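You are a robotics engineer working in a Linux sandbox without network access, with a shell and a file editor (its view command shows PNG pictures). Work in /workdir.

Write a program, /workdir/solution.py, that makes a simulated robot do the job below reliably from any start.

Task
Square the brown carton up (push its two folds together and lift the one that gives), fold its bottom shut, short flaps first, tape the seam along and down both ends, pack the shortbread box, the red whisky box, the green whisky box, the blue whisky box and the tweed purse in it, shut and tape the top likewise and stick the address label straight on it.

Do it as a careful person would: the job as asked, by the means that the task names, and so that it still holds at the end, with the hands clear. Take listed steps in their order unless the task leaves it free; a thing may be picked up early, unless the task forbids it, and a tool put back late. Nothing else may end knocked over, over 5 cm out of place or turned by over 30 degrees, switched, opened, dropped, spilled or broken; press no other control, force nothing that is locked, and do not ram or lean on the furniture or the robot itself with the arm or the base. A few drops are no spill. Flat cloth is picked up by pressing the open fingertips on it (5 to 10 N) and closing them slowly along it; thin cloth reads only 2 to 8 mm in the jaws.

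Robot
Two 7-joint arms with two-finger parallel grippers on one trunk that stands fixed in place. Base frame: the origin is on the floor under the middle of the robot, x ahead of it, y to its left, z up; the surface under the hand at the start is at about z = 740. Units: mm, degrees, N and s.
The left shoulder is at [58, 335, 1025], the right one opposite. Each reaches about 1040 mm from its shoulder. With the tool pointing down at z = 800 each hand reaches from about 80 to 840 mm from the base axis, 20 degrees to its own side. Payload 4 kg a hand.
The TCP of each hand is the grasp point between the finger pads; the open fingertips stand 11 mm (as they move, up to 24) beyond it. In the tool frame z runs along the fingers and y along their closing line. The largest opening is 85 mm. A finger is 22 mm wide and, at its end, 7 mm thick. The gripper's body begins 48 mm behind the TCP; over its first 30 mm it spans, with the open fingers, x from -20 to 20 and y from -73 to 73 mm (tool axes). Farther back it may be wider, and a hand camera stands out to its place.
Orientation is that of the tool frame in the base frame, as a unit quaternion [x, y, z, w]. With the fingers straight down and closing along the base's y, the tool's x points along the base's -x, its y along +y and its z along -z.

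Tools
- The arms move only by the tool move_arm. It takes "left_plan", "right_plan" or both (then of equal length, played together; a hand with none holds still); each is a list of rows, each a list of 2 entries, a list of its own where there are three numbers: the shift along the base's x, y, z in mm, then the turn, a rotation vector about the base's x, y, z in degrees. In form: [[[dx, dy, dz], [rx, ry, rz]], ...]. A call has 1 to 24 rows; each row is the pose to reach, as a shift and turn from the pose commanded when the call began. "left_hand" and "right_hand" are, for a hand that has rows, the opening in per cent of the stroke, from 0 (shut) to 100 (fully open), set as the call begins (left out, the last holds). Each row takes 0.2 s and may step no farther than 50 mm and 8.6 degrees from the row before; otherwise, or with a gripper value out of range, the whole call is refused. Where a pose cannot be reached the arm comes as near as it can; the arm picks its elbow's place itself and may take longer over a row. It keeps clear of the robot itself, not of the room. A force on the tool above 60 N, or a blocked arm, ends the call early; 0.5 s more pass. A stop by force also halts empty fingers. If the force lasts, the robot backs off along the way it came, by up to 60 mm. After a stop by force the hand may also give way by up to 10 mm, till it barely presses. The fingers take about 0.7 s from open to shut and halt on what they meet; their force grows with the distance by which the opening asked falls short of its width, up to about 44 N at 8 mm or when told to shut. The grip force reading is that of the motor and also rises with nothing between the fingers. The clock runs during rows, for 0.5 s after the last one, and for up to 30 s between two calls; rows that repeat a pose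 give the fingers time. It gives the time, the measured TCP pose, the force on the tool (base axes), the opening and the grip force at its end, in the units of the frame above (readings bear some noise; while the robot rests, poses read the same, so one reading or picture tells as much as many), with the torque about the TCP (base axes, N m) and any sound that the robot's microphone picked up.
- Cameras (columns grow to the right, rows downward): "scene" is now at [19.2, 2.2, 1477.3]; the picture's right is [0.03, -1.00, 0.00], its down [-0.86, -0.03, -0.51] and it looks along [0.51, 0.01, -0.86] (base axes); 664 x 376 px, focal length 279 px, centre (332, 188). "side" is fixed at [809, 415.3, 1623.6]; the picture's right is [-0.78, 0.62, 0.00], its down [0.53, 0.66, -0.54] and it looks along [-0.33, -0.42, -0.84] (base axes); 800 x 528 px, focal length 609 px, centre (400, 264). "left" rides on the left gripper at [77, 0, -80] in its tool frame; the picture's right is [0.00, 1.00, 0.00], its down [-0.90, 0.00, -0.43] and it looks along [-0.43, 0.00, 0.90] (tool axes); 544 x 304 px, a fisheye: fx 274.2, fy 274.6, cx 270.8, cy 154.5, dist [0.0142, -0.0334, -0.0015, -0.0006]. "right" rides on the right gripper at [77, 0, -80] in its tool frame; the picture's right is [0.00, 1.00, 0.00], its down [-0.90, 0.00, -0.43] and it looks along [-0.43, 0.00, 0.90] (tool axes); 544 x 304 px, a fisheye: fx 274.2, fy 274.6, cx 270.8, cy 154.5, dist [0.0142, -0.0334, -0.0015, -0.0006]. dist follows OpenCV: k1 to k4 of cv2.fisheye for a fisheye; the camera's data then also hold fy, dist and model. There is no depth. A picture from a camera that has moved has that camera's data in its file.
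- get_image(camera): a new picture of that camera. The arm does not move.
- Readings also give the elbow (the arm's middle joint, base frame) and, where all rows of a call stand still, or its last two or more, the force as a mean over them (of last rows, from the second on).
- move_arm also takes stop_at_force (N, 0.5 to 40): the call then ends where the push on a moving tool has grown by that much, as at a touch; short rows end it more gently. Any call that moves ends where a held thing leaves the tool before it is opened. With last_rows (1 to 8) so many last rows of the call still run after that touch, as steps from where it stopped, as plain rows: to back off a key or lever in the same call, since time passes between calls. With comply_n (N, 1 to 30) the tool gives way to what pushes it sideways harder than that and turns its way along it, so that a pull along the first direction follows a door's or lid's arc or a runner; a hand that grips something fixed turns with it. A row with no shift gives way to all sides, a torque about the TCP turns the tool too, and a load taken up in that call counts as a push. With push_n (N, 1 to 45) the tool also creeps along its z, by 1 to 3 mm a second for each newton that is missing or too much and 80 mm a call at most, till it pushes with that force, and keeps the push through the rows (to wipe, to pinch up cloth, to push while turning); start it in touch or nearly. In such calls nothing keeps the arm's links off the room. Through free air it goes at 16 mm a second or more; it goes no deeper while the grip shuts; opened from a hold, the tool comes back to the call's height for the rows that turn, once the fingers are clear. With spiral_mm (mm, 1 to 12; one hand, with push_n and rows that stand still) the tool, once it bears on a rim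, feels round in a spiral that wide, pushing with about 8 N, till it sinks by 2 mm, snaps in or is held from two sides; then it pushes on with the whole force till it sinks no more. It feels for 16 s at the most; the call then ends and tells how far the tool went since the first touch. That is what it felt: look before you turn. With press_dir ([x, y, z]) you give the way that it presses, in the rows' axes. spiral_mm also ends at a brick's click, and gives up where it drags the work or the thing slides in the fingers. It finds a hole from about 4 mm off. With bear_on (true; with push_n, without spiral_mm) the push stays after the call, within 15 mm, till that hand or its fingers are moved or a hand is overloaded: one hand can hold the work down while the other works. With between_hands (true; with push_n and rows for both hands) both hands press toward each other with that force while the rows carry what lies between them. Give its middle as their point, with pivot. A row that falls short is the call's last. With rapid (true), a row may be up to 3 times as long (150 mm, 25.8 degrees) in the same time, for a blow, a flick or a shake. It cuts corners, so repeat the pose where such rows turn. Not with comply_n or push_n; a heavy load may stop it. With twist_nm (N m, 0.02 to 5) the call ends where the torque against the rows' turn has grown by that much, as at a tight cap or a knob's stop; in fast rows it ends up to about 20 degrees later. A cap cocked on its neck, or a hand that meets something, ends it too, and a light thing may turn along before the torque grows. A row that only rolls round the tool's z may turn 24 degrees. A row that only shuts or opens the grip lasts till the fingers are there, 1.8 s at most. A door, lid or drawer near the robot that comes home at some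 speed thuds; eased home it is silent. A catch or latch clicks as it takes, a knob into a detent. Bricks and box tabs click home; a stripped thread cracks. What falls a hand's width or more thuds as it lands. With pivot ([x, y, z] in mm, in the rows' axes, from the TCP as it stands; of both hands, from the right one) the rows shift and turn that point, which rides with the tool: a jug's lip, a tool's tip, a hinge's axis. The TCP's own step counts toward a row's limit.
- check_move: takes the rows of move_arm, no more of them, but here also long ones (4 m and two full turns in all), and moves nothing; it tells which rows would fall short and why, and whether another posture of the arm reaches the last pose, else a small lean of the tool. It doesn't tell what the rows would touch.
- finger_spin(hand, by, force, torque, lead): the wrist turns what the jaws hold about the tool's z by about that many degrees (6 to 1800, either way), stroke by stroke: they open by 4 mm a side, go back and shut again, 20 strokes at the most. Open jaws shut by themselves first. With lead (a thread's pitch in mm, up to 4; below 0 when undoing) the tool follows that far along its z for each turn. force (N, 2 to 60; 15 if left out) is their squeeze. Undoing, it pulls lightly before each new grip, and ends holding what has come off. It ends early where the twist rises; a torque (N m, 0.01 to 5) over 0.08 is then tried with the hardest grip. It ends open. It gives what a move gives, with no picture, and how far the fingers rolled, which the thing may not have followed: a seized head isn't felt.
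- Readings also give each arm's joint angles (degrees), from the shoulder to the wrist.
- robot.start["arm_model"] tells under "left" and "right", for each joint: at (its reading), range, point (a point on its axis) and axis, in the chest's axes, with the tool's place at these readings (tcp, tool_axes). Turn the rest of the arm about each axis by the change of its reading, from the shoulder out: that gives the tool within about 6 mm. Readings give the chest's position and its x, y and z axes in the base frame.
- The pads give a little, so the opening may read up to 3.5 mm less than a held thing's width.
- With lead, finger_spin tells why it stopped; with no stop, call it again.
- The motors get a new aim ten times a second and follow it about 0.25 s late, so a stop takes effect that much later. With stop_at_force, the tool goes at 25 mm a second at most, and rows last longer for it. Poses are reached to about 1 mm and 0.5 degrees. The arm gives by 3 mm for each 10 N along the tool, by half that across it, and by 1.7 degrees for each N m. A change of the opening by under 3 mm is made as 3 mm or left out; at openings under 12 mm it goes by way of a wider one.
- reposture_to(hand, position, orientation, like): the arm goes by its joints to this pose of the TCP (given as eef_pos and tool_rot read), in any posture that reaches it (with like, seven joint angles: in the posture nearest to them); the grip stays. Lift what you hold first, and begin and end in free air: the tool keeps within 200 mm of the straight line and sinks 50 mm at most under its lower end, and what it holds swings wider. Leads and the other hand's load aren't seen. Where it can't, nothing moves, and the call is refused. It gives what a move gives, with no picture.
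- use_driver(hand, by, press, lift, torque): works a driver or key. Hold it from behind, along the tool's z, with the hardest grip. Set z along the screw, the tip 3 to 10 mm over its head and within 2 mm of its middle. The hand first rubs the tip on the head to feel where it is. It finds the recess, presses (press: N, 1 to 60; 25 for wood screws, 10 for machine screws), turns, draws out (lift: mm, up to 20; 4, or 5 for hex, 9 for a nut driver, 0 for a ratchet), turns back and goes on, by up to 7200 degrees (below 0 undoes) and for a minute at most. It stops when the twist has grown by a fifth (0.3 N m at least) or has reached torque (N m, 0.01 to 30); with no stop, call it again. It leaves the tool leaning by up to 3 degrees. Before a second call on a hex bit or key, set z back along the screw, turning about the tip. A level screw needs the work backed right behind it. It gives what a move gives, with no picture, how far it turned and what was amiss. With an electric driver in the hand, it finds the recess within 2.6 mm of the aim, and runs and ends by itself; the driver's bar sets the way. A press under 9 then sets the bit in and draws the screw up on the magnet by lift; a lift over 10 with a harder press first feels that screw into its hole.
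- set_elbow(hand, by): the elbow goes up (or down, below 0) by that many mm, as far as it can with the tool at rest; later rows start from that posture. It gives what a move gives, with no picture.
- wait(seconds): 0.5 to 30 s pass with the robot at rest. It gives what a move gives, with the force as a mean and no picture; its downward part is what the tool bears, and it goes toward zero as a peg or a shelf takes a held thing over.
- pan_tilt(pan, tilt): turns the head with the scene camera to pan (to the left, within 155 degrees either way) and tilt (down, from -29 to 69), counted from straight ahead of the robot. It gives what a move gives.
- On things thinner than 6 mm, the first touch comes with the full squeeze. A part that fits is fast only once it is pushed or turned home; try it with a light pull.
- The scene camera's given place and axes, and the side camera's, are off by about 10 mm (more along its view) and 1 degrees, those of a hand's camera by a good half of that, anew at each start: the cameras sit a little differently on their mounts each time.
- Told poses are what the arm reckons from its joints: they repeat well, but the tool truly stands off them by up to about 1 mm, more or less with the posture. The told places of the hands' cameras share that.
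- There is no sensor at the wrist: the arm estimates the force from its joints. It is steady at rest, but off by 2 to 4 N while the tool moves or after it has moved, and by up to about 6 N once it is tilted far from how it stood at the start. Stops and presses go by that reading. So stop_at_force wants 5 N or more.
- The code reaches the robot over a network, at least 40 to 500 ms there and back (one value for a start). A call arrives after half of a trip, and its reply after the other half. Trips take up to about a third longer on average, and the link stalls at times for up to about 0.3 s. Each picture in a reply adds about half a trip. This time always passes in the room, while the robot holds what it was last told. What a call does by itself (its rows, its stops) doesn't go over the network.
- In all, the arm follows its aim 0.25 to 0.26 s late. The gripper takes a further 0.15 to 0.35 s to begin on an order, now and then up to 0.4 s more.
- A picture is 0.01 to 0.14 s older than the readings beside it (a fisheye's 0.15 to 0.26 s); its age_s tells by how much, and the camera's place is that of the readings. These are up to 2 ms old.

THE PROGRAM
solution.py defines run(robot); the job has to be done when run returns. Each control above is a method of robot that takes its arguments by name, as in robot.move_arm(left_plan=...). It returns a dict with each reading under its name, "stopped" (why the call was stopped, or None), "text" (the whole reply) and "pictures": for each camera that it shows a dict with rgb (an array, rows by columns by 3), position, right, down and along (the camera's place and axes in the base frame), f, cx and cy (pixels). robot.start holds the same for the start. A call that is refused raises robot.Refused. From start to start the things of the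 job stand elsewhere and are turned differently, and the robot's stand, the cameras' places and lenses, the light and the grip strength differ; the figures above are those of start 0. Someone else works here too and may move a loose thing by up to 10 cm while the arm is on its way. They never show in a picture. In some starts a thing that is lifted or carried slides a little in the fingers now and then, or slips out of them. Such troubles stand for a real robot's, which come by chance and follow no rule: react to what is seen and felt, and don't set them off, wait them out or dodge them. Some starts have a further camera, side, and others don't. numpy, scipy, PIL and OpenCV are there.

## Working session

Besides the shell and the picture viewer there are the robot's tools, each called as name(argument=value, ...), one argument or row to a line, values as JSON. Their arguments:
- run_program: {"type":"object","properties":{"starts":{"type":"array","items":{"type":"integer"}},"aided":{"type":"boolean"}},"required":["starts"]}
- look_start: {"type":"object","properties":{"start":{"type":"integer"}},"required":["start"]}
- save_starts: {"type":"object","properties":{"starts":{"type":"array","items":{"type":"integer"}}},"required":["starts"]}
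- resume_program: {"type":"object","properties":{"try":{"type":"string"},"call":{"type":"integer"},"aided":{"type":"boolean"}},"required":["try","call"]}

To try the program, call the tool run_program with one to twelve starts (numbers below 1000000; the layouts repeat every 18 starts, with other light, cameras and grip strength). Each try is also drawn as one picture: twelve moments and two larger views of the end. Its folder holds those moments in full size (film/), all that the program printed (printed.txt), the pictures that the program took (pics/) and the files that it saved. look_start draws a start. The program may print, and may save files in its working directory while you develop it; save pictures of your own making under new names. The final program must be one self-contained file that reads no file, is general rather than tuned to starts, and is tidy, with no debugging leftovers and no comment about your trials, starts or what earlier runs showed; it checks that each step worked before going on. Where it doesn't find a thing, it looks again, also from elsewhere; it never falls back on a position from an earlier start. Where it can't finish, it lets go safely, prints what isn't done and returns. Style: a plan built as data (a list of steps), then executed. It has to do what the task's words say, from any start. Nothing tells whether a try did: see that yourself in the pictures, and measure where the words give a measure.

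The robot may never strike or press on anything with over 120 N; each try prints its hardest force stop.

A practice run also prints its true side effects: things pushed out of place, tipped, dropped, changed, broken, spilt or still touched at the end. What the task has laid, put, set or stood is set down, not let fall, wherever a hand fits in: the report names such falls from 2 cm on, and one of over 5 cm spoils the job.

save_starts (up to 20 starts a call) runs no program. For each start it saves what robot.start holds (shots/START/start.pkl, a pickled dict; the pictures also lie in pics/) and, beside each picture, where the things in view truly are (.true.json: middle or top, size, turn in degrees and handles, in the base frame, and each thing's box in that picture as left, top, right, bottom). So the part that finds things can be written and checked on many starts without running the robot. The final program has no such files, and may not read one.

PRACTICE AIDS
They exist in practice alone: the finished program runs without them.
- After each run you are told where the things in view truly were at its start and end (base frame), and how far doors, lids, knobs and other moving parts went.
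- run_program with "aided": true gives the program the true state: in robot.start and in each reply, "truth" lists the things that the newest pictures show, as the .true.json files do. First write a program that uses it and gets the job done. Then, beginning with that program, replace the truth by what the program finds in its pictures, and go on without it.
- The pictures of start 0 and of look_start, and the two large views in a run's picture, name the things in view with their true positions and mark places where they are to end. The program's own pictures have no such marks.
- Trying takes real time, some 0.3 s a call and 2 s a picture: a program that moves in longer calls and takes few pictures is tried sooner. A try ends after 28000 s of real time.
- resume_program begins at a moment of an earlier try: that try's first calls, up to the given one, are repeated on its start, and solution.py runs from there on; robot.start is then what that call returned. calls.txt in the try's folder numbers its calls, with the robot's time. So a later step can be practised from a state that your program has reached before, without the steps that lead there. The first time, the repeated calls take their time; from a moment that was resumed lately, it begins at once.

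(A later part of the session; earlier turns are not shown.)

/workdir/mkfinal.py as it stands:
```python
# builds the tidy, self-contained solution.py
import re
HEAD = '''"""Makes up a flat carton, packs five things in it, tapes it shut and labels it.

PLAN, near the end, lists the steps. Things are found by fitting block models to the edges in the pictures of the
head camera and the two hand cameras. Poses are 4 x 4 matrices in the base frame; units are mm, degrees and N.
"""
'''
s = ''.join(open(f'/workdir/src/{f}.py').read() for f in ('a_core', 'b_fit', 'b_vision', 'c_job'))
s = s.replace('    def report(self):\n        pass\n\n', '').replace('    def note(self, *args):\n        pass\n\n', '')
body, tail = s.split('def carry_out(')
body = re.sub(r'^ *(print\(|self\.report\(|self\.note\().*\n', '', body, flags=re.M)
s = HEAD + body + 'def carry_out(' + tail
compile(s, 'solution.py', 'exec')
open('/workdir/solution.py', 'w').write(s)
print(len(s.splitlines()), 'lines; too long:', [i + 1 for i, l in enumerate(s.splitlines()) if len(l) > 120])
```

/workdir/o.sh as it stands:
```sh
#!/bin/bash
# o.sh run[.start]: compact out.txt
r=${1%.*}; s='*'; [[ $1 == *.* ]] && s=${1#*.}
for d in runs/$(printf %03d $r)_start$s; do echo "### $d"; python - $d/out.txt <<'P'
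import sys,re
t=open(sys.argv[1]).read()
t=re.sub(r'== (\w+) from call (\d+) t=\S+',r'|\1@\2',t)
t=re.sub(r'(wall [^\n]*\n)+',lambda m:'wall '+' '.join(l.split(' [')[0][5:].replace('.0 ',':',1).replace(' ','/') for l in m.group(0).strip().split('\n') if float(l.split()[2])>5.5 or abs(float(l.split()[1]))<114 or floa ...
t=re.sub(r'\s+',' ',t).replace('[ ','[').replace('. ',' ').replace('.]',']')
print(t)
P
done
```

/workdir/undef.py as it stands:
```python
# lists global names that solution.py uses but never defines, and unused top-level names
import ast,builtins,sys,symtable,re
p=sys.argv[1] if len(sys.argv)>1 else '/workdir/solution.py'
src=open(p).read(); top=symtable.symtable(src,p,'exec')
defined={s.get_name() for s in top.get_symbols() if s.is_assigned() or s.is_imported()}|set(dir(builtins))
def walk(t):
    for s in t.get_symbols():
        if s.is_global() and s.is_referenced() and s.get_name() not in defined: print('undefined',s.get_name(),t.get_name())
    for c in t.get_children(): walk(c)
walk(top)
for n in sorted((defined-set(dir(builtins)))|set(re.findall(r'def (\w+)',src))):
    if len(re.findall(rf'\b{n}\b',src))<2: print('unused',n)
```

run_program(
  starts=[96],
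  aided=true,
)

```text
start 96: the program ran to its end; ended at 322 s after 143 calls; force stops 0; side effects: none; picture: runs/085_start96/film.png
truly, at the start (base frame, mm): brown carton middle [448.0, 8.0, 742.0], turned -90.0 degrees; shortbread box middle [636.0, 251.0, 758.0], turned 98.0 degrees; brown carton inside top [404.0, 8.0, 818.0], turned -90.0 degrees; whisky box middle [360.0, 249.0, 758.0], turned 66.0 degrees; whisky box middle [452.0, 199.0, 758.0], turned -78.0 degrees; whisky box middle [534.0, 253.0, 758.0], turned -87.0 degrees; tweed purse middle [789.0, 277.0, 752.0], turned 38.0 degrees; address label middle [749.0, -342.0, 815.0], turned -99.0 degrees; brown carton back top flap middle [536.0, -143.0, 751.0], turned to 0.0 degrees (shut 90.0, open 0.0); brown carton back wall middle [447.0, -142.0, 751.0], turned to 178.0 degrees (shut 90.0, open 0.0); brown carton right wall middle [447.0, -177.0, 744.0], turned to 2.0 degrees (shut 90.0, open 0.0); red tape gun middle [514.0, -325.0, 769.0], turned 17.0 degrees; brown carton back bottom flap middle [359.0, -142.0, 751.0], turned to 0.0 degrees (shut 90.0, open 0.0); brown carton right bottom flap middle [362.0, -177.0, 744.0], turned to -0.0 degrees (shut 90.0, open 0.0); brown carton front top flap middle [537.0, 7.0, 742.0], turned to 0.0 degrees (shut 90.0, open 0.0); brown carton left top flap middle [533.0, 42.0, 748.0], turned to 0.0 degrees (shut 90.0, open 0.0)
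truly, at the end (base frame, mm): brown carton middle [390.0, -66.0, 866.0], turned -95.0 degrees; shortbread box middle [636.0, 251.0, 758.0], turned 98.0 degrees; brown carton inside top [467.0, -73.0, 911.0], turned -95.0 degrees; whisky box middle [360.0, 249.0, 758.0], turned 66.0 degrees; whisky box middle [457.0, 235.0, 758.0], turned -74.0 degrees; whisky box middle [534.0, 253.0, 758.0], turned -87.0 degrees; tweed purse middle [789.0, 277.0, 752.0], turned 38.0 degrees; address label middle [749.0, -342.0, 815.0], turned -99.0 degrees; brown carton right bottom flap middle [460.0, -157.0, 937.0], turned to 52.4 degrees (shut 90.0, open 0.0); brown carton left bottom flap middle [473.0, 6.0, 937.0], turned to 52.3 degrees (shut 90.0, open 0.0); brown carton front bottom flap middle [391.0, -66.0, 955.0], turned to 0.1 degrees (shut 90.0, open 0.0); brown carton back bottom flap middle [543.0, -86.0, 955.0], turned to -0.0 degrees (shut 90.0, open 0.0); brown carton left wall middle [477.0, 36.0, 866.0], turned to 87.5 degrees (shut 90.0, open 0.0); brown carton right wall middle [457.0, -187.0, 866.0], turned to 87.5 degrees (shut 90.0, open 0.0); brown carton back wall middle [543.0, -86.0, 866.0], turned to 92.5 degrees (shut 90.0, open 0.0); brown carton left top flap middle [477.0, 36.0, 782.0], turned to 0.0 degrees (shut 90.0, open 0.0)
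truly, parts that move: brown carton back top flap turns from 90 (shut) to 0 (open) degrees: 0 at the start, 0 to 0 on the way, -0 at the end; brown carton back wall turns from 90 (shut) to 0 (open) degrees: 178 at the start, 45.1 to 178 on the way, 92.5 at the end; brown carton right wall turns from 90 (shut) to 0 (open) degrees: 2 at the start, 2 to 134.9 on the way, 87.5 at the end; brown carton back bottom flap turns from 90 (shut) to 0 (open) degrees: 0 at the start, 0 to 0 on the way, -0 at the end; brown carton right bottom flap turns from 90 (shut) to 0 (open) degrees: -0 at the start, -0 to 96.4 on the way, 52.4 at the end; brown carton front top flap turns from 90 (shut) to 0 (open) degrees: 0 at the start, 0 to 0.4 on the way, 0.4 at the end; brown carton left top flap turns from 90 (shut) to 0 (open) degrees: 0 at the start, 0 to 0 on the way, 0 at the end; brown carton front bottom flap turns from 90 (shut) to 0 (open) degrees: 0 at the start, 0 to 0.1 on the way, 0.1 at the end
```

```bash
cd /workdir; ./o.sh 85 | cut -c1-400; awk '/^== bottomup/{f=1} /^== short1/{f=0} f' runs/085_start96/log.txt | grep -v "fit\|rate" | sed -E 's/ B[bt][-0-9]+//g; s/ [FLR][bt][-0-9]+//g; s/ (G|[LR]w|s\[).* q / q /' | cut -c1-200; cat runs/085_start96/log.txt | grep -c fit; grep -o "w\[45[0-9],[0-9]*" runs/085_start96/log.txt | uniq -c; grep -n "w\[45[0-9],2[0-9]*" runs/085_start96/log.txt | head -1 | cut -c1-100;  awk '/^== square/{f=1} /^== bottomup/{f=0} f' runs/085_start96/log.txt | grep -v "fit\|rate" | sed -E 's/ B[bt][-0-9]+//g; s/ [FLR][bt][-0-9]+//g; s/ (G|[LR]w|s\[).*(w\[45[^ ]*).*/ \2/' | cut -c1-140 | head -20
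```

```text
### runs/085_start96
 |survey@0 |square@40 |bottomup@91 !! 110 ['roll_over:1301', 'carry:1284'] bottomup: pretend fell short |short1@115 [128 carton 95% by 16,-2,-6 err -1,-6,0] !! 128 ['bend:1374', 'find_carton:877'] short1: the carton has moved [131 carton 96% by 0,0,0 err -1,-6,0] flaps [96 95] |crease@143 
== bottomup 91
-- roll_over 91
  easiest 2:[27,-30] 2:[35,-30] 3:[35,-45] 3:[35,-15] 3:[45,-30] 4:[20,-30] 5:[27,-45] 7:[45,-15] 8:[45,-45]
  easiest 128:[45,-30] 146:[27,-45] 146:[35,-45] 181:[35,-30] 530:[20,-45] 590:[27,-30] 896:[45,-15] 1310:[20,-30] 1573:[35,-15]
95 l550,290,966 F1,-1,-1 w85 r464,-129,954 F1,0,-1 w85 Bw92 C[495,24,742]y-101t0 q -40,48,-57,77,9,74,-87 -39,38,-71,110,17,39,-45
96 l582,219,1066 F0,1,-2 w85 r464,-129,954 F1,0,1 w85 Bw92 C[495,24,742]y-101t0 q -27,24,-55,87,25,57,-84 -39,38,-71,110,17,39,-45
97 l782,296,1003 F-1,0,1 w85 r464,-129,954 F1,0,1 w85 Bw92 C[495,24,742]y-101t0 q -31,42,-44,92,70,8,-45 -39,38,-71,110,17,39,-45
98 l529,185,854 F2,-1,-1 w85 r464,-129,954 F1,-1,1 w85 Bw92 C[495,24,742]y-101t0 q -39,63,-36,100,135,-51,-7 -39,38,-71,110,17,39,-45
99 l529,185,854 F1,-1,-1 w85 r529,-198,941 F0,0,0 w85 Bw92 C[495,24,742]y-101t0 q -39,63,-35,100,135,-52,-7 -39,28,-58,118,27,17,-27
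100 l529,185,854 F1,0,-1 w85 r464,-146,858 F1,-1,1 w85 Bw92 C[495,24,742]y-101t0 q -39,63,-35,100,135,-52,-7 -10,38,-10,142,52,-47,43
104 l529,184,813 F0,0,-2 w85 r464,-146,817 F2,0,3 w85 Bw92 C[495,24,742]y-101t0 q -39,68,-35,99,136,-49,-4 -8,46,-7,142,48,-53,51
105 l521,146,813 F0,4,-3 w85 r472,-107,817 F1,-4,1 w85 Bw91 C[495,21,742]y-100t0 q -36,68,-37,102,132,-44,-2 -1,46,-9,140,39,-52,51
106 l523,146,813 F1,15,-2 w86 r472,-106,817 F-1,-15,4 w86 Bw90 C[496,21,742]y-101t0 q -36,68,-37,103,132,-43,-2 0,46,-9,141,38,-52,51
107 l484,107,888 F2,17,-2 w86 r462,-149,893 F0,-16,0 w86 Bw90 C[422,-16,838]y-95t44 q -21,53,-24,98,131,-63,-55 -14,38,-12,107,133,-58,-63
108 l445,63,873 F2,14,-1 w86 r451,-193,875 F2,-14,2 w86 Bw91 C[375,-64,876]y-89t90 q -12,63,-17,93,127,-78,-92 -10,63,-4,75,143,-101,-97
109 l445,63,864 F2,11,1 w86 r451,-194,865 F2,-13,5 w86 Bw91 C[375,-64,866]y-89t90 q -12,64,-17,92,127,-78,-91 -10,64,-4,74,143,-100,-96
110 l443,56,864 F2,0,-2 w85 r450,-212,865 F3,1,2 w85 Bw92 C[373,-72,866]y-89t90 q -11,65,-17,92,127,-77,-92 -12,64,-3,74,145,-102,-95
111 l443,57,1000 F1,0,-3 w85 r450,-212,865 F2,1,2 w85 Bw92 C[373,-72,866]y-89t90 q -12,49,-19,94,125,-84,-104 -12,64,-3,74,145,-102,-95
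112 l443,56,1000 F1,0,-3 w85 r450,-212,1000 F2,0,0 w85 Bw92 C[373,-72,866]y-89t90 q -12,49,-19,94,125,-84,-104 -12,52,-4,73,142,-112,-104
-- roll_over 112
75
     23 w[452,199
      9 w[453,201
      1 w[454,202
      8 w[454,204
      1 w[454,210
      4 w[455,212
      1 w[457,229
     30 w[457,235
106:52 l490,51,774 F-6,0,10 w0 r470,-147,776 F-4,0,8 w0 Bb0 Bt-0 Bw178 Fb0 Lb0 Lt0 Lw2 Rb-0 Rw2 s[63
== square 40
-- lay_flat 40
44 l330,400,1080 F-1,0,0 w0 r330,-400,1080 F1,0,-1 w0 C[448,8,742]y-90t0 w[452,199,758]y-78t0
45 l437,31,874 F-1,0,0 w0 r330,-400,1080 F1,0,-1 w0 Bw178 C[448,8,742]y-90t0 w[452,199,758]y-78t0
46 l437,32,874 F-1,0,0 w0 r458,-167,873 F0,0,0 w0 Bw178 C[448,8,742]y-90t0 w[452,199,758]y-78t0
50 l437,32,777 F0,0,1 w0 r458,-167,777 F0,0,0 w0 Bw178 w[452,199,758]y-78t0
51 l363,41,774 F-5,-2,6 w0 r362,-159,776 F-2,-2,8 w0 Bw178 w[452,199,758]y-78t0
52 l490,51,774 F-6,0,10 w0 r470,-147,776 F-4,0,8 w0 Bw178 w[453,201,758]y-75t0
53 l492,53,920 F-1,-1,-2 w0 r471,-147,922 F0,0,-1 w0 Bw178 w[453,201,758]y-75t0
-- square_up 56
57 l492,53,919 F-2,-1,-2 w34 r471,-147,922 F0,0,-1 w34 Bw178 w[453,201,758]y-75t0
58 l768,5,1103 F-1,0,-1 w34 r471,-147,922 F0,0,-1 w34 Bw178 w[453,201,758]y-75t0
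59 l679,-89,1054 F0,-1,0 w34 r471,-147,922 F0,0,-1 w34 Bw178 w[453,201,758]y-75t0
60 l522,153,855 F0,-2,0 w34 r471,-147,922 F0,0,-1 w34 Bw178 w[453,201,758]y-75t0
61 l522,152,855 F0,-2,0 w34 r685,-57,960 F0,-3,1 w34 w[453,201,758]y-75t0
62 l522,152,855 F0,-2,0 w34 r440,-246,855 F0,1,-2 w34 Bw178 w[453,201,758]y-75t0
66 l522,151,774 F0,0,0 w34 r441,-245,774 F0,0,1 w34 Bw178 C[496,24,742]y-102t0 w[453,201,758]y-75t0
67 l521,146,765 F1,7,0 w34 r442,-240,765 F-1,-9,2 w34 Bw178 C[496,25,742]y-102t0 w[454,202,758]y-75t0
68 l522,146,766 F6,41,4 w34 r441,-236,774 F-7,-43,0 w34 Bw175 C[496,27,742]y-102t0 w[454,204,758]y-75t0
69 l521,146,765 F4,23,2 w34 r444,-230,813 F-2,-20,2 w34 Bw159 C[497,25,742]y-102t0 w[454,204,758]y-75t0
```

```bash
cd /workdir; python mkfinal.py; python undef.py | grep -v LOG; cp solution.py final_086.py; wc -l solution.py; diff final_079.py solution.py | grep '^>' | cut -c1-150; awk 'length>120' solution.py | wc -l
```

```text
1950 lines; too long: []
undefined self top
unused run
1950 solution.py
>                 row = re.search(r"row (\d+)", self.state["text"])
>                 stopped, done = None, max(1, int(row[1]) - 1) if row else done
>             rows = dict(zip(rows, subdivide([[self.aim[h], *r[done:]] for h, r in rows.items()], 49, 8.4)))
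>         self.carton_rests = []  # the ways in which the carton may stand, while that is in doubt
>         flaps, corner = self.flaps[:, [1, 0, 1, 0]], self.corner + skew
>         flaps[int(place[2, 2] > -0.5), :len(bends)] += bends
>         lean = (corner - 90) * abs(place[2, 0])  # if it stands on a short wall, that one is level
>         return carton_shape(place @ pose(rot=turn(Z, lean)), flaps, corner)
>         self.carton, values = self.find("carton", self.carton_at, self.carton, within, (2, 10, 10, 10, 10),
>                                         self.carton_rests)
>         self.corner, self.carton_rests = self.corner + values[0], []
>         """Moves what is between the hands; slowly, as the carton folds up if they get out of step."""
>         self.move(left, right, step=6, degrees=2.1, push_n=force, between_hands=True)
>         self.carton_rests = [pose(Z * (f[2, 3] - TABLE), f[:3, :3]) for f in (start, end) if roll]
>         self.carton = end @ inv(start) @ shifted(start, across * (gap["left"] - gap["right"]) / 2)
>     def roll_over(self, up, leans, phases, rise=0):
>         """Rolls the carton till it is seen with its top up (1), sideways (0) or down (-1)."""
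>         for _ in range(3):
>             self.find_carton()
>             if round(self.carton[2, 2]) == up:
>                 return
>             across = max(*self.carton[:3, :2].T, *-self.carton[:3, :2].T, key=lambda way: way[1])
>             angle = min((-90, 90), key=lambda a: round(abs(turn(across, a)[2] @ self.carton[:3, 2] - up)))
>             self.carry(self.work_spot(), angle, np.degrees(np.arctan(across[0] / across[1])), leans, phases, rise)
>         raise Trouble("the carton does not turn over")
>     ("turn its bottom up", (Job.roll_over, -1, (20, 27, 35, 45), (-45, -30, -15, -5))),
>     ("lay the carton on its side", (Job.roll_over, 0, (20, 27, 35), (-75, -60, -45))),
>     ("stand it upright", (Job.roll_over, 1, (20, 27, 35, 42), (-85, -75, -60), 8)),
>         except (Trouble, ValueError, job.robot.Refused) as trouble:
0
```

run_program(
  starts=[109,105,106,107,110,111,112,114,115,116,117,118],
)

```text
start 109: the program ran to its end; ended at 1287 s after 743 calls; force stops 0; side effects: none; picture: runs/086_start109/film.png
truly, at the start (base frame, mm): brown carton middle [442.0, 50.0, 742.0], turned -95.0 degrees; shortbread box middle [674.0, 105.0, 758.0], turned 13.0 degrees; brown carton inside top [397.0, 54.0, 818.0], turned -95.0 degrees; whisky box middle [348.0, 270.0, 758.0], turned -96.0 degrees; whisky box middle [417.0, 263.0, 758.0], turned -94.0 degrees; whisky box middle [487.0, 257.0, 758.0], turned -97.0 degrees; tweed purse middle [627.0, 6.0, 752.0], turned -96.0 degrees; address label middle [657.0, -331.0, 815.0], turned -95.0 degrees; blue connector middle [495.0, 396.0, 748.0], turned 175.0 degrees; brown carton left wall middle [445.0, 85.0, 748.0], turned to 2.0 degrees (shut 90.0, open 0.0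); red connector middle [446.0, 400.0, 748.0], turned 175.0 degrees; brown carton left top flap middle [529.0, 77.0, 748.0], turned to 0.0 degrees (shut 90.0, open 0.0); brown carton back wall middle [428.0, -99.0, 751.0], turned to 178.0 degrees (shut 90.0, open 0.0); white connector middle [396.0, 405.0, 748.0], turned 175.0 degrees; brown carton left bottom flap middle [360.0, 93.0, 748.0], turned to 0.0 degrees (shut 90.0, open 0.0); brown carton back top flap middle [516.0, -107.0, 751.0], turned to 0.0 degrees (shut 90.0, open 0.0)
truly, at the end (base frame, mm): brown carton middle [571.0, 250.0, 792.0], turned -45.0 degrees; shortbread box middle [462.0, 249.0, 765.0], turned -134.0 degrees; brown carton inside top [516.0, 197.0, 748.0], turned -45.0 degrees; whisky box middle [507.0, 204.0, 761.0], turned -136.0 degrees; whisky box middle [543.0, 167.0, 765.0], turned -135.0 degrees; whisky box middle [493.0, 219.0, 799.0], turned -135.0 degrees; tweed purse middle [534.0, 177.0, 794.0], turned -133.0 degrees; address label middle [495.0, 169.0, 845.0], turned 45.0 degrees; oak stave middle [433.0, -431.0, 815.0], turned -5.0 degrees; oak stave middle [429.0, -467.0, 815.0], turned -5.0 degrees; oak stave middle [426.0, -504.0, 815.0], turned -5.0 degrees; oak stave middle [422.0, -541.0, 815.0], turned -5.0 degrees; brown carton left top flap middle [467.0, 248.0, 839.0], turned to 89.8 degrees (shut 90.0, open 0.0); oak stave middle [496.0, -437.0, 815.0], turned -5.0 degrees; oak stave middle [493.0, -473.0, 815.0], turned -5.0 degrees; oak stave middle [490.0, -510.0, 815.0], turned -5.0 degrees
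truly, parts that move: brown carton left wall turns from 90 (shut) to 0 (open) degrees: 2 at the start, 2 to 96.2 on the way, 87.5 at the end; brown carton left top flap turns from 90 (shut) to 0 (open) degrees: 0 at the start, 0 to 91.9 on the way, 89.8 at the end; brown carton back wall turns from 90 (shut) to 0 (open) degrees: 178 at the start, 45.2 to 178 on the way, 92.5 at the end; brown carton left bottom flap turns from 90 (shut) to 0 (open) degrees: 0 at the start, 0 to 148.6 on the way, 89.7 at the end; brown carton back top flap turns from 90 (shut) to 0 (open) degrees: 0 at the start, -61.2 to 90.3 on the way, 90.1 at the end; brown carton back bottom flap turns from 90 (shut) to 0 (open) degrees: 0 at the start, 0 to 90.3 on the way, 90 at the end; brown carton front bottom flap turns from 90 (shut) to 0 (open) degrees: 0 at the start, -0.1 to 90.3 on the way, 90 at the end; brown carton right bottom flap turns from 90 (shut) to 0 (open) degrees: -0 at the start, -0 to 149.5 on the way, 89.9 at the end
stand it upright: the left hand fell short
The parcel is packed, taped and labelled.

start 105: the program ran to its end; ended at 1348 s after 731 calls; force stops 0; side effects: none; picture: runs/086_start105/film.png
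truly, at the start (base frame, mm): brown carton middle [419.0, 43.0, 742.0], turned -93.0 degrees; shortbread box middle [775.0, 290.0, 758.0], turned -63.0 degrees; brown carton inside top [375.0, 45.0, 818.0], turned -93.0 degrees; whisky box middle [402.0, 238.0, 758.0], turned -102.0 degrees; whisky box middle [466.0, 235.0, 758.0], turned -93.0 degrees; whisky box middle [562.0, 213.0, 758.0], turned -93.0 degrees; tweed purse middle [711.0, 54.0, 752.0], turned 100.0 degrees; address label middle [754.0, -369.0, 815.0], turned -119.0 degrees; brown carton back top flap middle [501.0, -111.0, 751.0], turned to 0.0 degrees (shut 90.0, open 0.0); blue connector middle [550.0, 369.0, 748.0], turned 174.0 degrees; red connector middle [500.0, 375.0, 748.0], turned 174.0 degrees; white connector middle [450.0, 380.0, 748.0], turned 174.0 degrees; brown carton back wall middle [412.0, -107.0, 751.0], turned to 178.0 degrees (shut 90.0, open 0.0); yellow connector middle [402.0, 386.0, 748.0], turned 174.0 degrees; brown carton front top flap middle [508.0, 39.0, 742.0], turned to 0.0 degrees (shut 90.0, open 0.0); brown carton left top flap middle [506.0, 74.0, 748.0], turned to 0.0 degrees (shut 90.0, open 0.0)
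truly, at the end (base frame, mm): brown carton middle [573.0, 229.0, 792.0], turned -45.0 degrees; shortbread box middle [464.0, 228.0, 765.0], turned -136.0 degrees; brown carton inside top [518.0, 175.0, 748.0], turned -45.0 degrees; whisky box middle [510.0, 183.0, 761.0], turned -135.0 degrees; whisky box middle [549.0, 145.0, 765.0], turned -135.0 degrees; whisky box middle [496.0, 197.0, 799.0], turned -136.0 degrees; tweed purse middle [539.0, 149.0, 795.0], turned 45.0 degrees; address label middle [495.0, 148.0, 845.0], turned 44.0 degrees; oak stave middle [472.0, -456.0, 815.0], turned -6.0 degrees; oak stave middle [467.0, -493.0, 815.0], turned -6.0 degrees; oak stave middle [463.0, -529.0, 815.0], turned -6.0 degrees; brown carton left top flap middle [469.0, 226.0, 839.0], turned to 89.8 degrees (shut 90.0, open 0.0); yellow connector middle [402.0, 386.0, 748.0], turned 174.0 degrees; oak stave middle [459.0, -566.0, 815.0], turned -6.0 degrees; brown carton left wall middle [441.0, 251.0, 792.0], turned to 87.5 degrees (shut 90.0, open 0.0); oak stave middle [535.0, -463.0, 815.0], turned -6.0 degrees
truly, parts that move: brown carton back top flap turns from 90 (shut) to 0 (open) degrees: 0 at the start, -55.3 to 90.3 on the way, 90.1 at the end; brown carton back wall turns from 90 (shut) to 0 (open) degrees: 178 at the start, 46.9 to 178 on the way, 92.5 at the end; brown carton front top flap turns from 90 (shut) to 0 (open) degrees: 0 at the start, -57 to 90.3 on the way, 90.1 at the end; brown carton left top flap turns from 90 (shut) to 0 (open) degrees: 0 at the start, 0 to 97.1 on the way, 89.8 at the end; brown carton back bottom flap turns from 90 (shut) to 0 (open) degrees: 0 at the start, -0.3 to 90.3 on the way, 90 at the end; brown carton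 left wall turns from 90 (shut) to 0 (open) degrees: 2 at the start, 2 to 96.1 on the way, 87.5 at the end; brown carton right bottom flap turns from 90 (shut) to 0 (open) degrees: -0 at the start, -0 to 149.6 on the way, 89.9 at the end; brown carton front bottom flap turns from 90 (shut) to 0 (open) degrees: 0 at the start, -0.4 to 90.3 on the way, 90 at the end
The parcel is packed, taped and labelled.

start 106: the program ran to its end; ended at 1402 s after 741 calls; force stops 0; side effects: none; picture: runs/086_start106/film.png
truly, at the start (base frame, mm): brown carton middle [469.0, 168.0, 742.0], turned -86.0 degrees; shortbread box middle [665.0, 208.0, 758.0], turned 137.0 degrees; brown carton inside top [425.0, 165.0, 818.0], turned -86.0 degrees; whisky box middle [340.0, 369.0, 758.0], turned -86.0 degrees; whisky box middle [409.0, 374.0, 758.0], turned -84.0 degrees; whisky box middle [479.0, 379.0, 758.0], turned -87.0 degrees; tweed purse middle [657.0, 433.0, 752.0], turned -124.0 degrees; address label middle [745.0, -172.0, 815.0], turned -86.0 degrees; blue connector middle [464.0, 518.0, 748.0], turned -176.0 degrees; red connector middle [414.0, 514.0, 748.0], turned -176.0 degrees; brown carton back bottom flap middle [392.0, 12.0, 751.0], turned to 0.0 degrees (shut 90.0, open 0.0); white connector middle [365.0, 510.0, 748.0], turned -176.0 degrees; brown carton right bottom flap middle [398.0, -23.0, 744.0], turned to -0.0 degrees (shut 90.0, open 0.0); brown carton back wall middle [480.0, 19.0, 751.0], turned to 178.0 degrees (shut 90.0, open 0.0); brown carton right wall middle [483.0, -17.0, 744.0], turned to 2.0 degrees (shut 90.0, open 0.0); yellow connector middle [317.0, 507.0, 748.0], turned -176.0 degrees
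truly, at the end (base frame, mm): shortbread box middle [429.0, 365.0, 765.0], turned 44.0 degrees; brown carton inside top [482.0, 310.0, 748.0], turned -47.0 degrees; whisky box middle [473.0, 318.0, 761.0], turned -137.0 degrees; whisky box middle [510.0, 278.0, 765.0], turned -137.0 degrees; whisky box middle [460.0, 333.0, 799.0], turned -136.0 degrees; tweed purse middle [504.0, 286.0, 795.0], turned -137.0 degrees; address label middle [459.0, 284.0, 845.0], turned 43.0 degrees; brown carton left top flap middle [434.0, 362.0, 839.0], turned to 89.8 degrees (shut 90.0, open 0.0); brown carton back top flap middle [458.0, 280.0, 843.0], turned to 90.1 degrees (shut 90.0, open 0.0); brown carton left wall middle [407.0, 389.0, 792.0], turned to 88.1 degrees (shut 90.0, open 0.0); brown carton front top flap middle [510.0, 336.0, 843.0], turned to 90.1 degrees (shut 90.0, open 0.0); brown carton back wall middle [430.0, 253.0, 792.0], turned to 91.9 degrees (shut 90.0, open 0.0); oak stave middle [547.0, -381.0, 815.0], turned 4.0 degrees; oak stave middle [549.0, -418.0, 815.0], turned 4.0 degrees; oak stave middle [544.0, -344.0, 815.0], turned 4.0 degrees; brown carton right top flap middle [534.0, 254.0, 839.0], turned to 89.8 degrees (shut 90.0, open 0.0)
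truly, parts that move: brown carton back bottom flap turns from 90 (shut) to 0 (open) degrees: 0 at the start, 0 to 90.3 on the way, 90 at the end; brown carton right bottom flap turns from 90 (shut) to 0 (open) degrees: -0 at the start, -0 to 149.2 on the way, 89.7 at the end; brown carton back wall turns from 90 (shut) to 0 (open) degrees: 178 at the start, 45 to 178 on the way, 91.9 at the end; brown carton right wall turns from 90 (shut) to 0 (open) degrees: 2 at the start, 2 to 135 on the way, 88.1 at the end; brown carton back top flap turns from 90 (shut) to 0 (open) degrees: 0 at the start, -54.1 to 90.3 on the way, 90.1 at the end; brown carton front top flap turns from 90 (shut) to 0 (open) degrees: 0 at the start, -60.2 to 90.3 on the way, 90.1 at the end; brown carton left top flap turns from 90 (shut) to 0 (open) degrees: 0 at the start, 0 to 90 on the way, 89.8 at the end; brown carton right top flap turns from 90 (shut) to 0 (open) degrees: -0 at the start, -0 to 92.1 on the way, 89.8 at the end
The parcel is packed, taped and labelled.

start 107: the program ran to its end; ended at 1515 s after 741 calls; force stops 0; side effects: none; picture: runs/086_start107/film.png
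truly, at the start (base frame, mm): brown carton middle [436.0, 135.0, 742.0], turned -86.0 degrees; shortbread box middle [523.0, 366.0, 758.0], turned 89.0 degrees; brown carton inside top [391.0, 132.0, 818.0], turned -86.0 degrees; whisky box middle [367.0, 321.0, 758.0], turned -84.0 degrees; whisky box middle [630.0, 197.0, 758.0], turned 173.0 degrees; whisky box middle [446.0, 347.0, 758.0], turned -87.0 degrees; tweed purse middle [680.0, 380.0, 752.0], turned -28.0 degrees; address label middle [712.0, -205.0, 815.0], turned -86.0 degrees; brown carton back wall middle [447.0, -14.0, 751.0], turned to 178.0 degrees (shut 90.0, open 0.0); brown carton right wall middle [449.0, -49.0, 744.0], turned to 2.0 degrees (shut 90.0, open 0.0); brown carton back top flap middle [535.0, -8.0, 751.0], turned to 0.0 degrees (shut 90.0, open 0.0); brown carton back bottom flap middle [358.0, -21.0, 751.0], turned to 0.0 degrees (shut 90.0, open 0.0); brown carton right bottom flap middle [365.0, -55.0, 744.0], turned to -0.0 degrees (shut 90.0, open 0.0); red tape gun middle [489.0, -201.0, 769.0], turned 4.0 degrees; blue connector middle [431.0, 485.0, 748.0], turned -176.0 degrees; red connector middle [382.0, 481.0, 748.0], turned -176.0 degrees
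truly, at the end (base frame, mm): shortbread box middle [429.0, 324.0, 765.0], turned 43.0 degrees; brown carton inside top [483.0, 268.0, 748.0], turned -46.0 degrees; whisky box middle [473.0, 278.0, 761.0], turned -136.0 degrees; whisky box middle [509.0, 240.0, 765.0], turned 44.0 degrees; whisky box middle [459.0, 291.0, 799.0], turned -136.0 degrees; tweed purse middle [502.0, 250.0, 794.0], turned -135.0 degrees; address label middle [458.0, 243.0, 845.0], turned 44.0 degrees; brown carton left top flap middle [433.0, 320.0, 839.0], turned to 89.8 degrees (shut 90.0, open 0.0); brown carton left wall middle [405.0, 346.0, 792.0], turned to 88.5 degrees (shut 90.0, open 0.0); brown carton back top flap middle [458.0, 238.0, 843.0], turned to 90.1 degrees (shut 90.0, open 0.0); brown carton front top flap middle [510.0, 295.0, 843.0], turned to 90.1 degrees (shut 90.0, open 0.0); oak stave middle [510.0, -377.0, 815.0], turned 4.0 degrees; oak stave middle [512.0, -414.0, 815.0], turned 4.0 degrees; oak stave middle [507.0, -340.0, 815.0], turned 4.0 degrees; oak stave middle [515.0, -451.0, 815.0], turned 4.0 degrees; oak stave middle [518.0, -488.0, 815.0], turned 4.0 degrees
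truly, parts that move: brown carton back wall turns from 90 (shut) to 0 (open) degrees: 178 at the start, 45 to 178 on the way, 91.5 at the end; brown carton right wall turns from 90 (shut) to 0 (open) degrees: 2 at the start, 2 to 135 on the way, 88.5 at the end; brown carton back top flap turns from 90 (shut) to 0 (open) degrees: 0 at the start, -54.9 to 90.3 on the way, 90.1 at the end; brown carton back bottom flap turns from 90 (shut) to 0 (open) degrees: 0 at the start, -0.1 to 90.3 on the way, 90 at the end; brown carton right bottom flap turns from 90 (shut) to 0 (open) degrees: -0 at the start, -0 to 147.1 on the way, 89.7 at the end; brown carton front top flap turns from 90 (shut) to 0 (open) degrees: 0 at the start, -60.1 to 90.3 on the way, 90.1 at the end; brown carton front bottom flap turns from 90 (shut) to 0 (open) degrees: 0 at the start, 0 to 90.3 on the way, 90 at the end; brown carton left top flap turns from 90 (shut) to 0 (open) degrees: 0 at the start, 0 to 93.8 on the way, 89.8 at the end
The parcel is packed, taped and labelled.

start 110: the program ran to its end; ended at 1627 s after 770 calls; force stops 0; side effects: none; picture: runs/086_start110/film.png
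truly, at the start (base frame, mm): brown carton middle [503.0, 200.0, 742.0], turned -87.0 degrees; shortbread box middle [741.0, 212.0, 758.0], turned 91.0 degrees; brown carton inside top [458.0, 198.0, 818.0], turned -87.0 degrees; whisky box middle [379.0, 404.0, 758.0], turned -88.0 degrees; whisky box middle [448.0, 408.0, 758.0], turned -86.0 degrees; whisky box middle [706.0, 312.0, 758.0], turned 17.0 degrees; tweed purse middle [761.0, 431.0, 752.0], turned -17.0 degrees; address label middle [770.0, -147.0, 815.0], turned -87.0 degrees; blue connector middle [507.0, 550.0, 748.0], turned -177.0 degrees; red connector middle [457.0, 547.0, 748.0], turned -177.0 degrees; white connector middle [407.0, 545.0, 748.0], turned -177.0 degrees; yellow connector middle [359.0, 543.0, 748.0], turned -177.0 degrees; brown carton back bottom flap middle [421.0, 46.0, 751.0], turned to 0.0 degrees (shut 90.0, open 0.0); brown carton back wall middle [510.0, 51.0, 751.0], turned to 178.0 degrees (shut 90.0, open 0.0); brown carton front bottom flap middle [414.0, 196.0, 742.0], turned to 0.0 degrees (shut 90.0, open 0.0); brown carton left top flap middle [586.0, 240.0, 748.0], turned to 0.0 degrees (shut 90.0, open 0.0)
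truly, at the end (base frame, mm): brown carton middle [543.0, 390.0, 792.0], turned -46.0 degrees; shortbread box middle [435.0, 392.0, 765.0], turned 44.0 degrees; brown carton inside top [488.0, 337.0, 748.0], turned -46.0 degrees; whisky box middle [480.0, 343.0, 763.0], turned -137.0 degrees; whisky box middle [515.0, 307.0, 765.0], turned -137.0 degrees; whisky box middle [465.0, 361.0, 801.0], turned 45.0 degrees; tweed purse middle [510.0, 317.0, 795.0], turned -136.0 degrees; address label middle [465.0, 310.0, 845.0], turned 45.0 degrees; brown carton left top flap middle [439.0, 388.0, 839.0], turned to 89.8 degrees (shut 90.0, open 0.0); brown carton back top flap middle [464.0, 305.0, 843.0], turned to 90.1 degrees (shut 90.0, open 0.0); brown carton left wall middle [412.0, 414.0, 792.0], turned to 87.5 degrees (shut 90.0, open 0.0); brown carton front top flap middle [515.0, 364.0, 843.0], turned to 90.1 degrees (shut 90.0, open 0.0); brown carton back wall middle [437.0, 279.0, 792.0], turned to 92.5 degrees (shut 90.0, open 0.0); brown carton right top flap middle [540.0, 281.0, 839.0], turned to 89.8 degrees (shut 90.0, open 0.0); brown carton left bottom flap middle [439.0, 388.0, 745.0], turned to 89.7 degrees (shut 90.0, open 0.0); cask lid middle [453.0, -465.0, 757.0], turned 93.0 degrees
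truly, parts that move: brown carton back bottom flap turns from 90 (shut) to 0 (open) degrees: 0 at the start, 0 to 90.3 on the way, 90 at the end; brown carton back wall turns from 90 (shut) to 0 (open) degrees: 178 at the start, 45 to 178 on the way, 92.5 at the end; brown carton front bottom flap turns from 90 (shut) to 0 (open) degrees: 0 at the start, -0.2 to 90.3 on the way, 90 at the end; brown carton left top flap turns from 90 (shut) to 0 (open) degrees: 0 at the start, 0 to 90 on the way, 89.8 at the end; brown carton left bottom flap turns from 90 (shut) to 0 (open) degrees: 0 at the start, 0 to 149.6 on the way, 89.7 at the end; brown carton back top flap turns from 90 (shut) to 0 (open) degrees: 0 at the start, -45.1 to 90.3 on the way, 90.1 at the end; brown carton left wall turns from 90 (shut) to 0 (open) degrees: 2 at the start, 2 to 97.4 on the way, 87.5 at the end; brown carton right bottom flap turns from 90 (shut) to 0 (open) degrees: -0 at the start, -0 to 148.3 on the way, 89.8 at the end
put the gun away: stopped in row 18 (right hand): the held thing left the tool; the commanded pose is now the measured one
The parcel is packed, taped and labelled.

start 111: the program ran to its end; ended at 1337 s after 721 calls; force stops 0; side effects: none; picture: runs/086_start111/film.png
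truly, at the start (base frame, mm): brown carton middle [564.0, -60.0, 742.0], turned -97.0 degrees; shortbread box middle [694.0, 136.0, 758.0], turned -95.0 degrees; brown carton inside top [519.0, -54.0, 818.0], turned -97.0 degrees; whisky box middle [513.0, 110.0, 758.0], turned 0.0 degrees; whisky box middle [784.0, -35.0, 758.0], turned 32.0 degrees; whisky box middle [597.0, 207.0, 758.0], turned 163.0 degrees; tweed purse middle [798.0, 201.0, 752.0], turned -124.0 degrees; address label middle [769.0, -447.0, 815.0], turned -97.0 degrees; brown carton back bottom flap middle [458.0, -198.0, 751.0], turned to 0.0 degrees (shut 90.0, open 0.0); brown carton back wall middle [546.0, -208.0, 751.0], turned to 178.0 degrees (shut 90.0, open 0.0); brown carton back top flap middle [634.0, -219.0, 751.0], turned to 0.0 degrees (shut 90.0, open 0.0); red tape gun middle [552.0, -400.0, 769.0], turned -7.0 degrees; brown carton front bottom flap middle [475.0, -49.0, 742.0], turned to 0.0 degrees (shut 90.0, open 0.0); brown carton left bottom flap middle [483.0, -15.0, 748.0], turned to 0.0 degrees (shut 90.0, open 0.0); brown carton left wall middle [568.0, -25.0, 748.0], turned to 2.0 degrees (shut 90.0, open 0.0); white connector middle [527.0, 296.0, 748.0], turned 173.0 degrees
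truly, at the end (base frame, mm): brown carton middle [607.0, 150.0, 792.0], turned -46.0 degrees; shortbread box middle [497.0, 152.0, 765.0], turned -135.0 degrees; brown carton inside top [551.0, 97.0, 748.0], turned -46.0 degrees; whisky box middle [541.0, 106.0, 763.0], turned 46.0 degrees; whisky box middle [578.0, 68.0, 765.0], turned 44.0 degrees; whisky box middle [526.0, 121.0, 801.0], turned 45.0 degrees; tweed purse middle [570.0, 77.0, 794.0], turned -136.0 degrees; address label middle [529.0, 70.0, 845.0], turned 43.0 degrees; oak stave middle [543.0, -540.0, 815.0], turned -7.0 degrees; yellow connector middle [479.0, 302.0, 748.0], turned 173.0 degrees; small hoop middle [422.0, -561.0, 747.0], turned 83.0 degrees; oak stave middle [538.0, -577.0, 815.0], turned -7.0 degrees; red tape gun middle [531.0, -396.0, 769.0], turned -6.0 degrees; brown carton left top flap middle [503.0, 149.0, 839.0], turned to 89.8 degrees (shut 90.0, open 0.0); brown carton left wall middle [476.0, 175.0, 792.0], turned to 87.6 degrees (shut 90.0, open 0.0); oak stave middle [534.0, -613.0, 815.0], turned -7.0 degrees
truly, parts that move: brown carton back bottom flap turns from 90 (shut) to 0 (open) degrees: 0 at the start, 0 to 90.3 on the way, 90 at the end; brown carton back wall turns from 90 (shut) to 0 (open) degrees: 178 at the start, 46.7 to 178 on the way, 92.4 at the end; brown carton back top flap turns from 90 (shut) to 0 (open) degrees: 0 at the start, -61.6 to 90.3 on the way, 90.1 at the end; brown carton front bottom flap turns from 90 (shut) to 0 (open) degrees: 0 at the start, -2.4 to 90.3 on the way, 90 at the end; brown carton left bottom flap turns from 90 (shut) to 0 (open) degrees: 0 at the start, 0 to 148.7 on the way, 89.7 at the end; brown carton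 left wall turns from 90 (shut) to 0 (open) degrees: 2 at the start, 2 to 96.3 on the way, 87.6 at the end; brown carton front top flap turns from 90 (shut) to 0 (open) degrees: 0 at the start, -51.6 to 90.3 on the way, 90.1 at the end; brown carton left top flap turns from 90 (shut) to 0 (open) degrees: 0 at the start, 0 to 95.5 on the way, 89.8 at the end
The parcel is packed, taped and labelled.

start 112: the program ran to its end; ended at 1352 s after 768 calls; force stops 0; side effects: none; picture: runs/086_start112/film.png
truly, at the start (base frame, mm): brown carton middle [480.0, 131.0, 742.0], turned 4.0 degrees; shortbread box middle [680.0, 501.0, 758.0], turned -70.0 degrees; brown carton inside top [483.0, 87.0, 818.0], turned 4.0 degrees; whisky box middle [317.0, 423.0, 758.0], turned -78.0 degrees; whisky box middle [405.0, 397.0, 758.0], turned -74.0 degrees; whisky box middle [504.0, 387.0, 758.0], turned -80.0 degrees; tweed purse middle [592.0, 363.0, 752.0], turned -105.0 degrees; address label middle [765.0, -155.0, 815.0], turned -64.0 degrees; brown carton left bottom flap middle [450.0, 44.0, 748.0], turned to 0.0 degrees (shut 90.0, open 0.0); brown carton front bottom flap middle [485.0, 43.0, 742.0], turned to 0.0 degrees (shut 90.0, open 0.0); blue connector middle [454.0, 547.0, 748.0], turned -176.0 degrees; brown carton left wall middle [445.0, 129.0, 748.0], turned to 2.0 degrees (shut 90.0, open 0.0); red connector middle [404.0, 544.0, 748.0], turned -176.0 degrees; red tape gun middle [525.0, -111.0, 769.0], turned 3.0 degrees; white connector middle [354.0, 540.0, 748.0], turned -176.0 degrees; brown carton left top flap middle [439.0, 214.0, 748.0], turned to 0.0 degrees (shut 90.0, open 0.0)
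truly, at the end (base frame, mm): brown carton middle [538.0, 389.0, 792.0], turned -46.0 degrees; shortbread box middle [429.0, 391.0, 765.0], turned -136.0 degrees; whisky box middle [473.0, 347.0, 761.0], turned -135.0 degrees; whisky box middle [508.0, 308.0, 765.0], turned -136.0 degrees; whisky box middle [460.0, 359.0, 799.0], turned -136.0 degrees; tweed purse middle [498.0, 314.0, 794.0], turned -137.0 degrees; address label middle [460.0, 310.0, 845.0], turned 44.0 degrees; brown carton left top flap middle [435.0, 388.0, 839.0], turned to 89.8 degrees (shut 90.0, open 0.0); brown carton back top flap middle [459.0, 305.0, 843.0], turned to 90.1 degrees (shut 90.0, open 0.0); brown carton left wall middle [407.0, 415.0, 792.0], turned to 87.5 degrees (shut 90.0, open 0.0); brown carton front top flap middle [510.0, 363.0, 843.0], turned to 90.1 degrees (shut 90.0, open 0.0); brown carton back wall middle [431.0, 279.0, 792.0], turned to 92.5 degrees (shut 90.0, open 0.0); oak stave middle [533.0, -389.0, 815.0], turned 4.0 degrees; oak stave middle [530.0, -352.0, 815.0], turned 4.0 degrees; oak stave middle [535.0, -426.0, 815.0], turned 4.0 degrees; brown carton right top flap middle [534.0, 280.0, 839.0], turned to 89.8 degrees (shut 90.0, open 0.0)
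truly, parts that move: brown carton left bottom flap turns from 90 (shut) to 0 (open) degrees: 0 at the start, -0.4 to 146.3 on the way, 89.7 at the end; brown carton front bottom flap turns from 90 (shut) to 0 (open) degrees: 0 at the start, 0 to 90.3 on the way, 90 at the end; brown carton left wall turns from 90 (shut) to 0 (open) degrees: 2 at the start, 2 to 97.5 on the way, 87.5 at the end; brown carton left top flap turns from 90 (shut) to 0 (open) degrees: 0 at the start, 0 to 90 on the way, 89.8 at the end; brown carton front top flap turns from 90 (shut) to 0 (open) degrees: 0 at the start, -63.3 to 90.3 on the way, 90.1 at the end; brown carton back top flap turns from 90 (shut) to 0 (open) degrees: 0 at the start, -49.2 to 90.3 on the way, 90.1 at the end; brown carton back wall turns from 90 (shut) to 0 (open) degrees: 178 at the start, 45.9 to 178 on the way, 92.5 at the end; brown carton right bottom flap turns from 90 (shut) to 0 (open) degrees: -0 at the start, -0.2 to 146.3 on the way, 89.7 at the end
The parcel is packed, taped and labelled.

start 114: the program ran to its end; ended at 1541 s after 744 calls; force stops 0; side effects: none; picture: runs/086_start114/film.png
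truly, at the start (base frame, mm): brown carton middle [448.0, 8.0, 742.0], turned -90.0 degrees; shortbread box middle [636.0, 251.0, 758.0], turned 98.0 degrees; brown carton inside top [404.0, 8.0, 818.0], turned -90.0 degrees; whisky box middle [360.0, 249.0, 758.0], turned 66.0 degrees; whisky box middle [452.0, 199.0, 758.0], turned -78.0 degrees; whisky box middle [534.0, 253.0, 758.0], turned -87.0 degrees; tweed purse middle [789.0, 277.0, 752.0], turned 38.0 degrees; address label middle [749.0, -342.0, 815.0], turned -99.0 degrees; red connector middle [469.0, 361.0, 748.0], turned -180.0 degrees; white connector middle [419.0, 361.0, 748.0], turned -180.0 degrees; blue connector middle [519.0, 361.0, 748.0], turned -180.0 degrees; yellow connector middle [371.0, 361.0, 748.0], turned -180.0 degrees; brown carton back wall middle [447.0, -142.0, 751.0], turned to 178.0 degrees (shut 90.0, open 0.0); brown carton right wall middle [447.0, -177.0, 744.0], turned to 2.0 degrees (shut 90.0, open 0.0); brown carton back bottom flap middle [359.0, -142.0, 751.0], turned to 0.0 degrees (shut 90.0, open 0.0); brown carton back top flap middle [536.0, -143.0, 751.0], turned to 0.0 degrees (shut 90.0, open 0.0)
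truly, at the end (base frame, mm): brown carton middle [552.0, 215.0, 792.0], turned -45.0 degrees; shortbread box middle [444.0, 216.0, 765.0], turned 44.0 degrees; brown carton inside top [497.0, 161.0, 748.0], turned -45.0 degrees; whisky box middle [489.0, 169.0, 761.0], turned 44.0 degrees; whisky box middle [527.0, 130.0, 765.0], turned -134.0 degrees; tweed purse middle [522.0, 139.0, 795.0], turned 47.0 degrees; address label middle [474.0, 133.0, 845.0], turned 45.0 degrees; brown carton left top flap middle [449.0, 212.0, 839.0], turned to 89.8 degrees (shut 90.0, open 0.0); yellow connector middle [371.0, 361.0, 748.0], turned -180.0 degrees; brown carton left wall middle [421.0, 238.0, 792.0], turned to 87.5 degrees (shut 90.0, open 0.0); oak stave middle [534.0, -468.0, 815.0], turned 0.0 degrees; white connector middle [419.0, 361.0, 748.0], turned -180.0 degrees; oak stave middle [535.0, -505.0, 815.0], turned 0.0 degrees; small hoop middle [418.0, -503.0, 747.0], turned 90.0 degrees; red connector middle [469.0, 361.0, 748.0], turned -180.0 degrees; oak stave middle [535.0, -542.0, 815.0], turned 0.0 degrees
truly, parts that move: brown carton back wall turns from 90 (shut) to 0 (open) degrees: 178 at the start, 45 to 178 on the way, 92.5 at the end; brown carton right wall turns from 90 (shut) to 0 (open) degrees: 2 at the start, 2 to 135 on the way, 87.5 at the end; brown carton back bottom flap turns from 90 (shut) to 0 (open) degrees: 0 at the start, -0.2 to 90.3 on the way, 90 at the end; brown carton back top flap turns from 90 (shut) to 0 (open) degrees: 0 at the start, -60.3 to 90.3 on the way, 90.1 at the end; brown carton right bottom flap turns from 90 (shut) to 0 (open) degrees: -0 at the start, -0 to 150 on the way, 89.7 at the end; brown carton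 front bottom flap turns from 90 (shut) to 0 (open) degrees: 0 at the start, 0 to 90.3 on the way, 90 at the end; brown carton left bottom flap turns from 90 (shut) to 0 (open) degrees: 0 at the start, 0 to 149.3 on the way, 89.7 at the end; brown carton left wall turns from 90 (shut) to 0 (open) degrees: 2 at the start, 2 to 97.2 on the way, 87.5 at the end
The parcel is packed, taped and labelled.

start 115: the program ran to its end; ended at 1495 s after 742 calls; force stops 0; side effects: none; picture: runs/086_start115/film.png
truly, at the start (base frame, mm): brown carton middle [506.0, -77.0, 742.0], turned -122.0 degrees; shortbread box middle [630.0, 142.0, 758.0], turned -91.0 degrees; brown carton inside top [468.0, -54.0, 818.0], turned -122.0 degrees; whisky box middle [406.0, 213.0, 758.0], turned -94.0 degrees; whisky box middle [519.0, 160.0, 758.0], turned -128.0 degrees; whisky box middle [711.0, 135.0, 758.0], turned 67.0 degrees; tweed purse middle [738.0, -56.0, 752.0], turned -144.0 degrees; address label middle [778.0, -406.0, 815.0], turned -106.0 degrees; red connector middle [504.0, 308.0, 748.0], turned 175.0 degrees; white connector middle [454.0, 313.0, 748.0], turned 175.0 degrees; brown carton back top flap middle [503.0, -252.0, 751.0], turned to 0.0 degrees (shut 90.0, open 0.0); blue connector middle [554.0, 303.0, 748.0], turned 175.0 degrees; brown carton back wall middle [427.0, -205.0, 751.0], turned to 178.0 degrees (shut 90.0, open 0.0); yellow connector middle [407.0, 317.0, 748.0], turned 175.0 degrees; brown carton front top flap middle [582.0, -124.0, 742.0], turned to 0.0 degrees (shut 90.0, open 0.0); brown carton left top flap middle [597.0, -92.0, 748.0], turned to 0.0 degrees (shut 90.0, open 0.0)
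truly, at the end (base frame, mm): brown carton middle [570.0, 164.0, 792.0], turned -46.0 degrees; shortbread box middle [463.0, 166.0, 765.0], turned -137.0 degrees; brown carton inside top [515.0, 110.0, 748.0], turned -46.0 degrees; whisky box middle [506.0, 119.0, 761.0], turned -136.0 degrees; whisky box middle [542.0, 82.0, 765.0], turned -136.0 degrees; whisky box middle [493.0, 135.0, 799.0], turned 43.0 degrees; tweed purse middle [536.0, 92.0, 794.0], turned -139.0 degrees; address label middle [491.0, 83.0, 845.0], turned 46.0 degrees; oak stave middle [492.0, -523.0, 815.0], turned -5.0 degrees; oak stave middle [489.0, -560.0, 815.0], turned -5.0 degrees; yellow connector middle [407.0, 317.0, 748.0], turned 175.0 degrees; red tape gun middle [485.0, -397.0, 769.0], turned -4.0 degrees; white connector middle [454.0, 313.0, 748.0], turned 175.0 degrees; brown carton left top flap middle [467.0, 162.0, 839.0], turned to 89.8 degrees (shut 90.0, open 0.0); oak stave middle [486.0, -597.0, 815.0], turned -5.0 degrees; small hoop middle [373.0, -548.0, 747.0], turned 85.0 degrees
truly, parts that move: brown carton back top flap turns from 90 (shut) to 0 (open) degrees: 0 at the start, -61.7 to 90.3 on the way, 90.2 at the end; brown carton back wall turns from 90 (shut) to 0 (open) degrees: 178 at the start, 46.1 to 178 on the way, 92.5 at the end; brown carton front top flap turns from 90 (shut) to 0 (open) degrees: 0 at the start, -52 to 90.3 on the way, 90.2 at the end; brown carton left top flap turns from 90 (shut) to 0 (open) degrees: 0 at the start, 0 to 97.6 on the way, 89.8 at the end; brown carton left wall turns from 90 (shut) to 0 (open) degrees: 2 at the start, 2 to 96.3 on the way, 87.5 at the end; brown carton back bottom flap turns from 90 (shut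) to 0 (open) degrees: 0 at the start, 0 to 90.3 on the way, 90 at the end; brown carton front bottom flap turns from 90 (shut) to 0 (open) degrees: 0 at the start, 0 to 90.3 on the way, 90 at the end; brown carton right wall turns from 90 (shut) to 0 (open) degrees: 2 at the start, 2 to 133.9 on the way, 87.5 at the end
The parcel is packed, taped and labelled.

start 116: the program ran to its end; ended at 1423 s after 735 calls; force stops 0; side effects: none; picture: runs/086_start116/film.png
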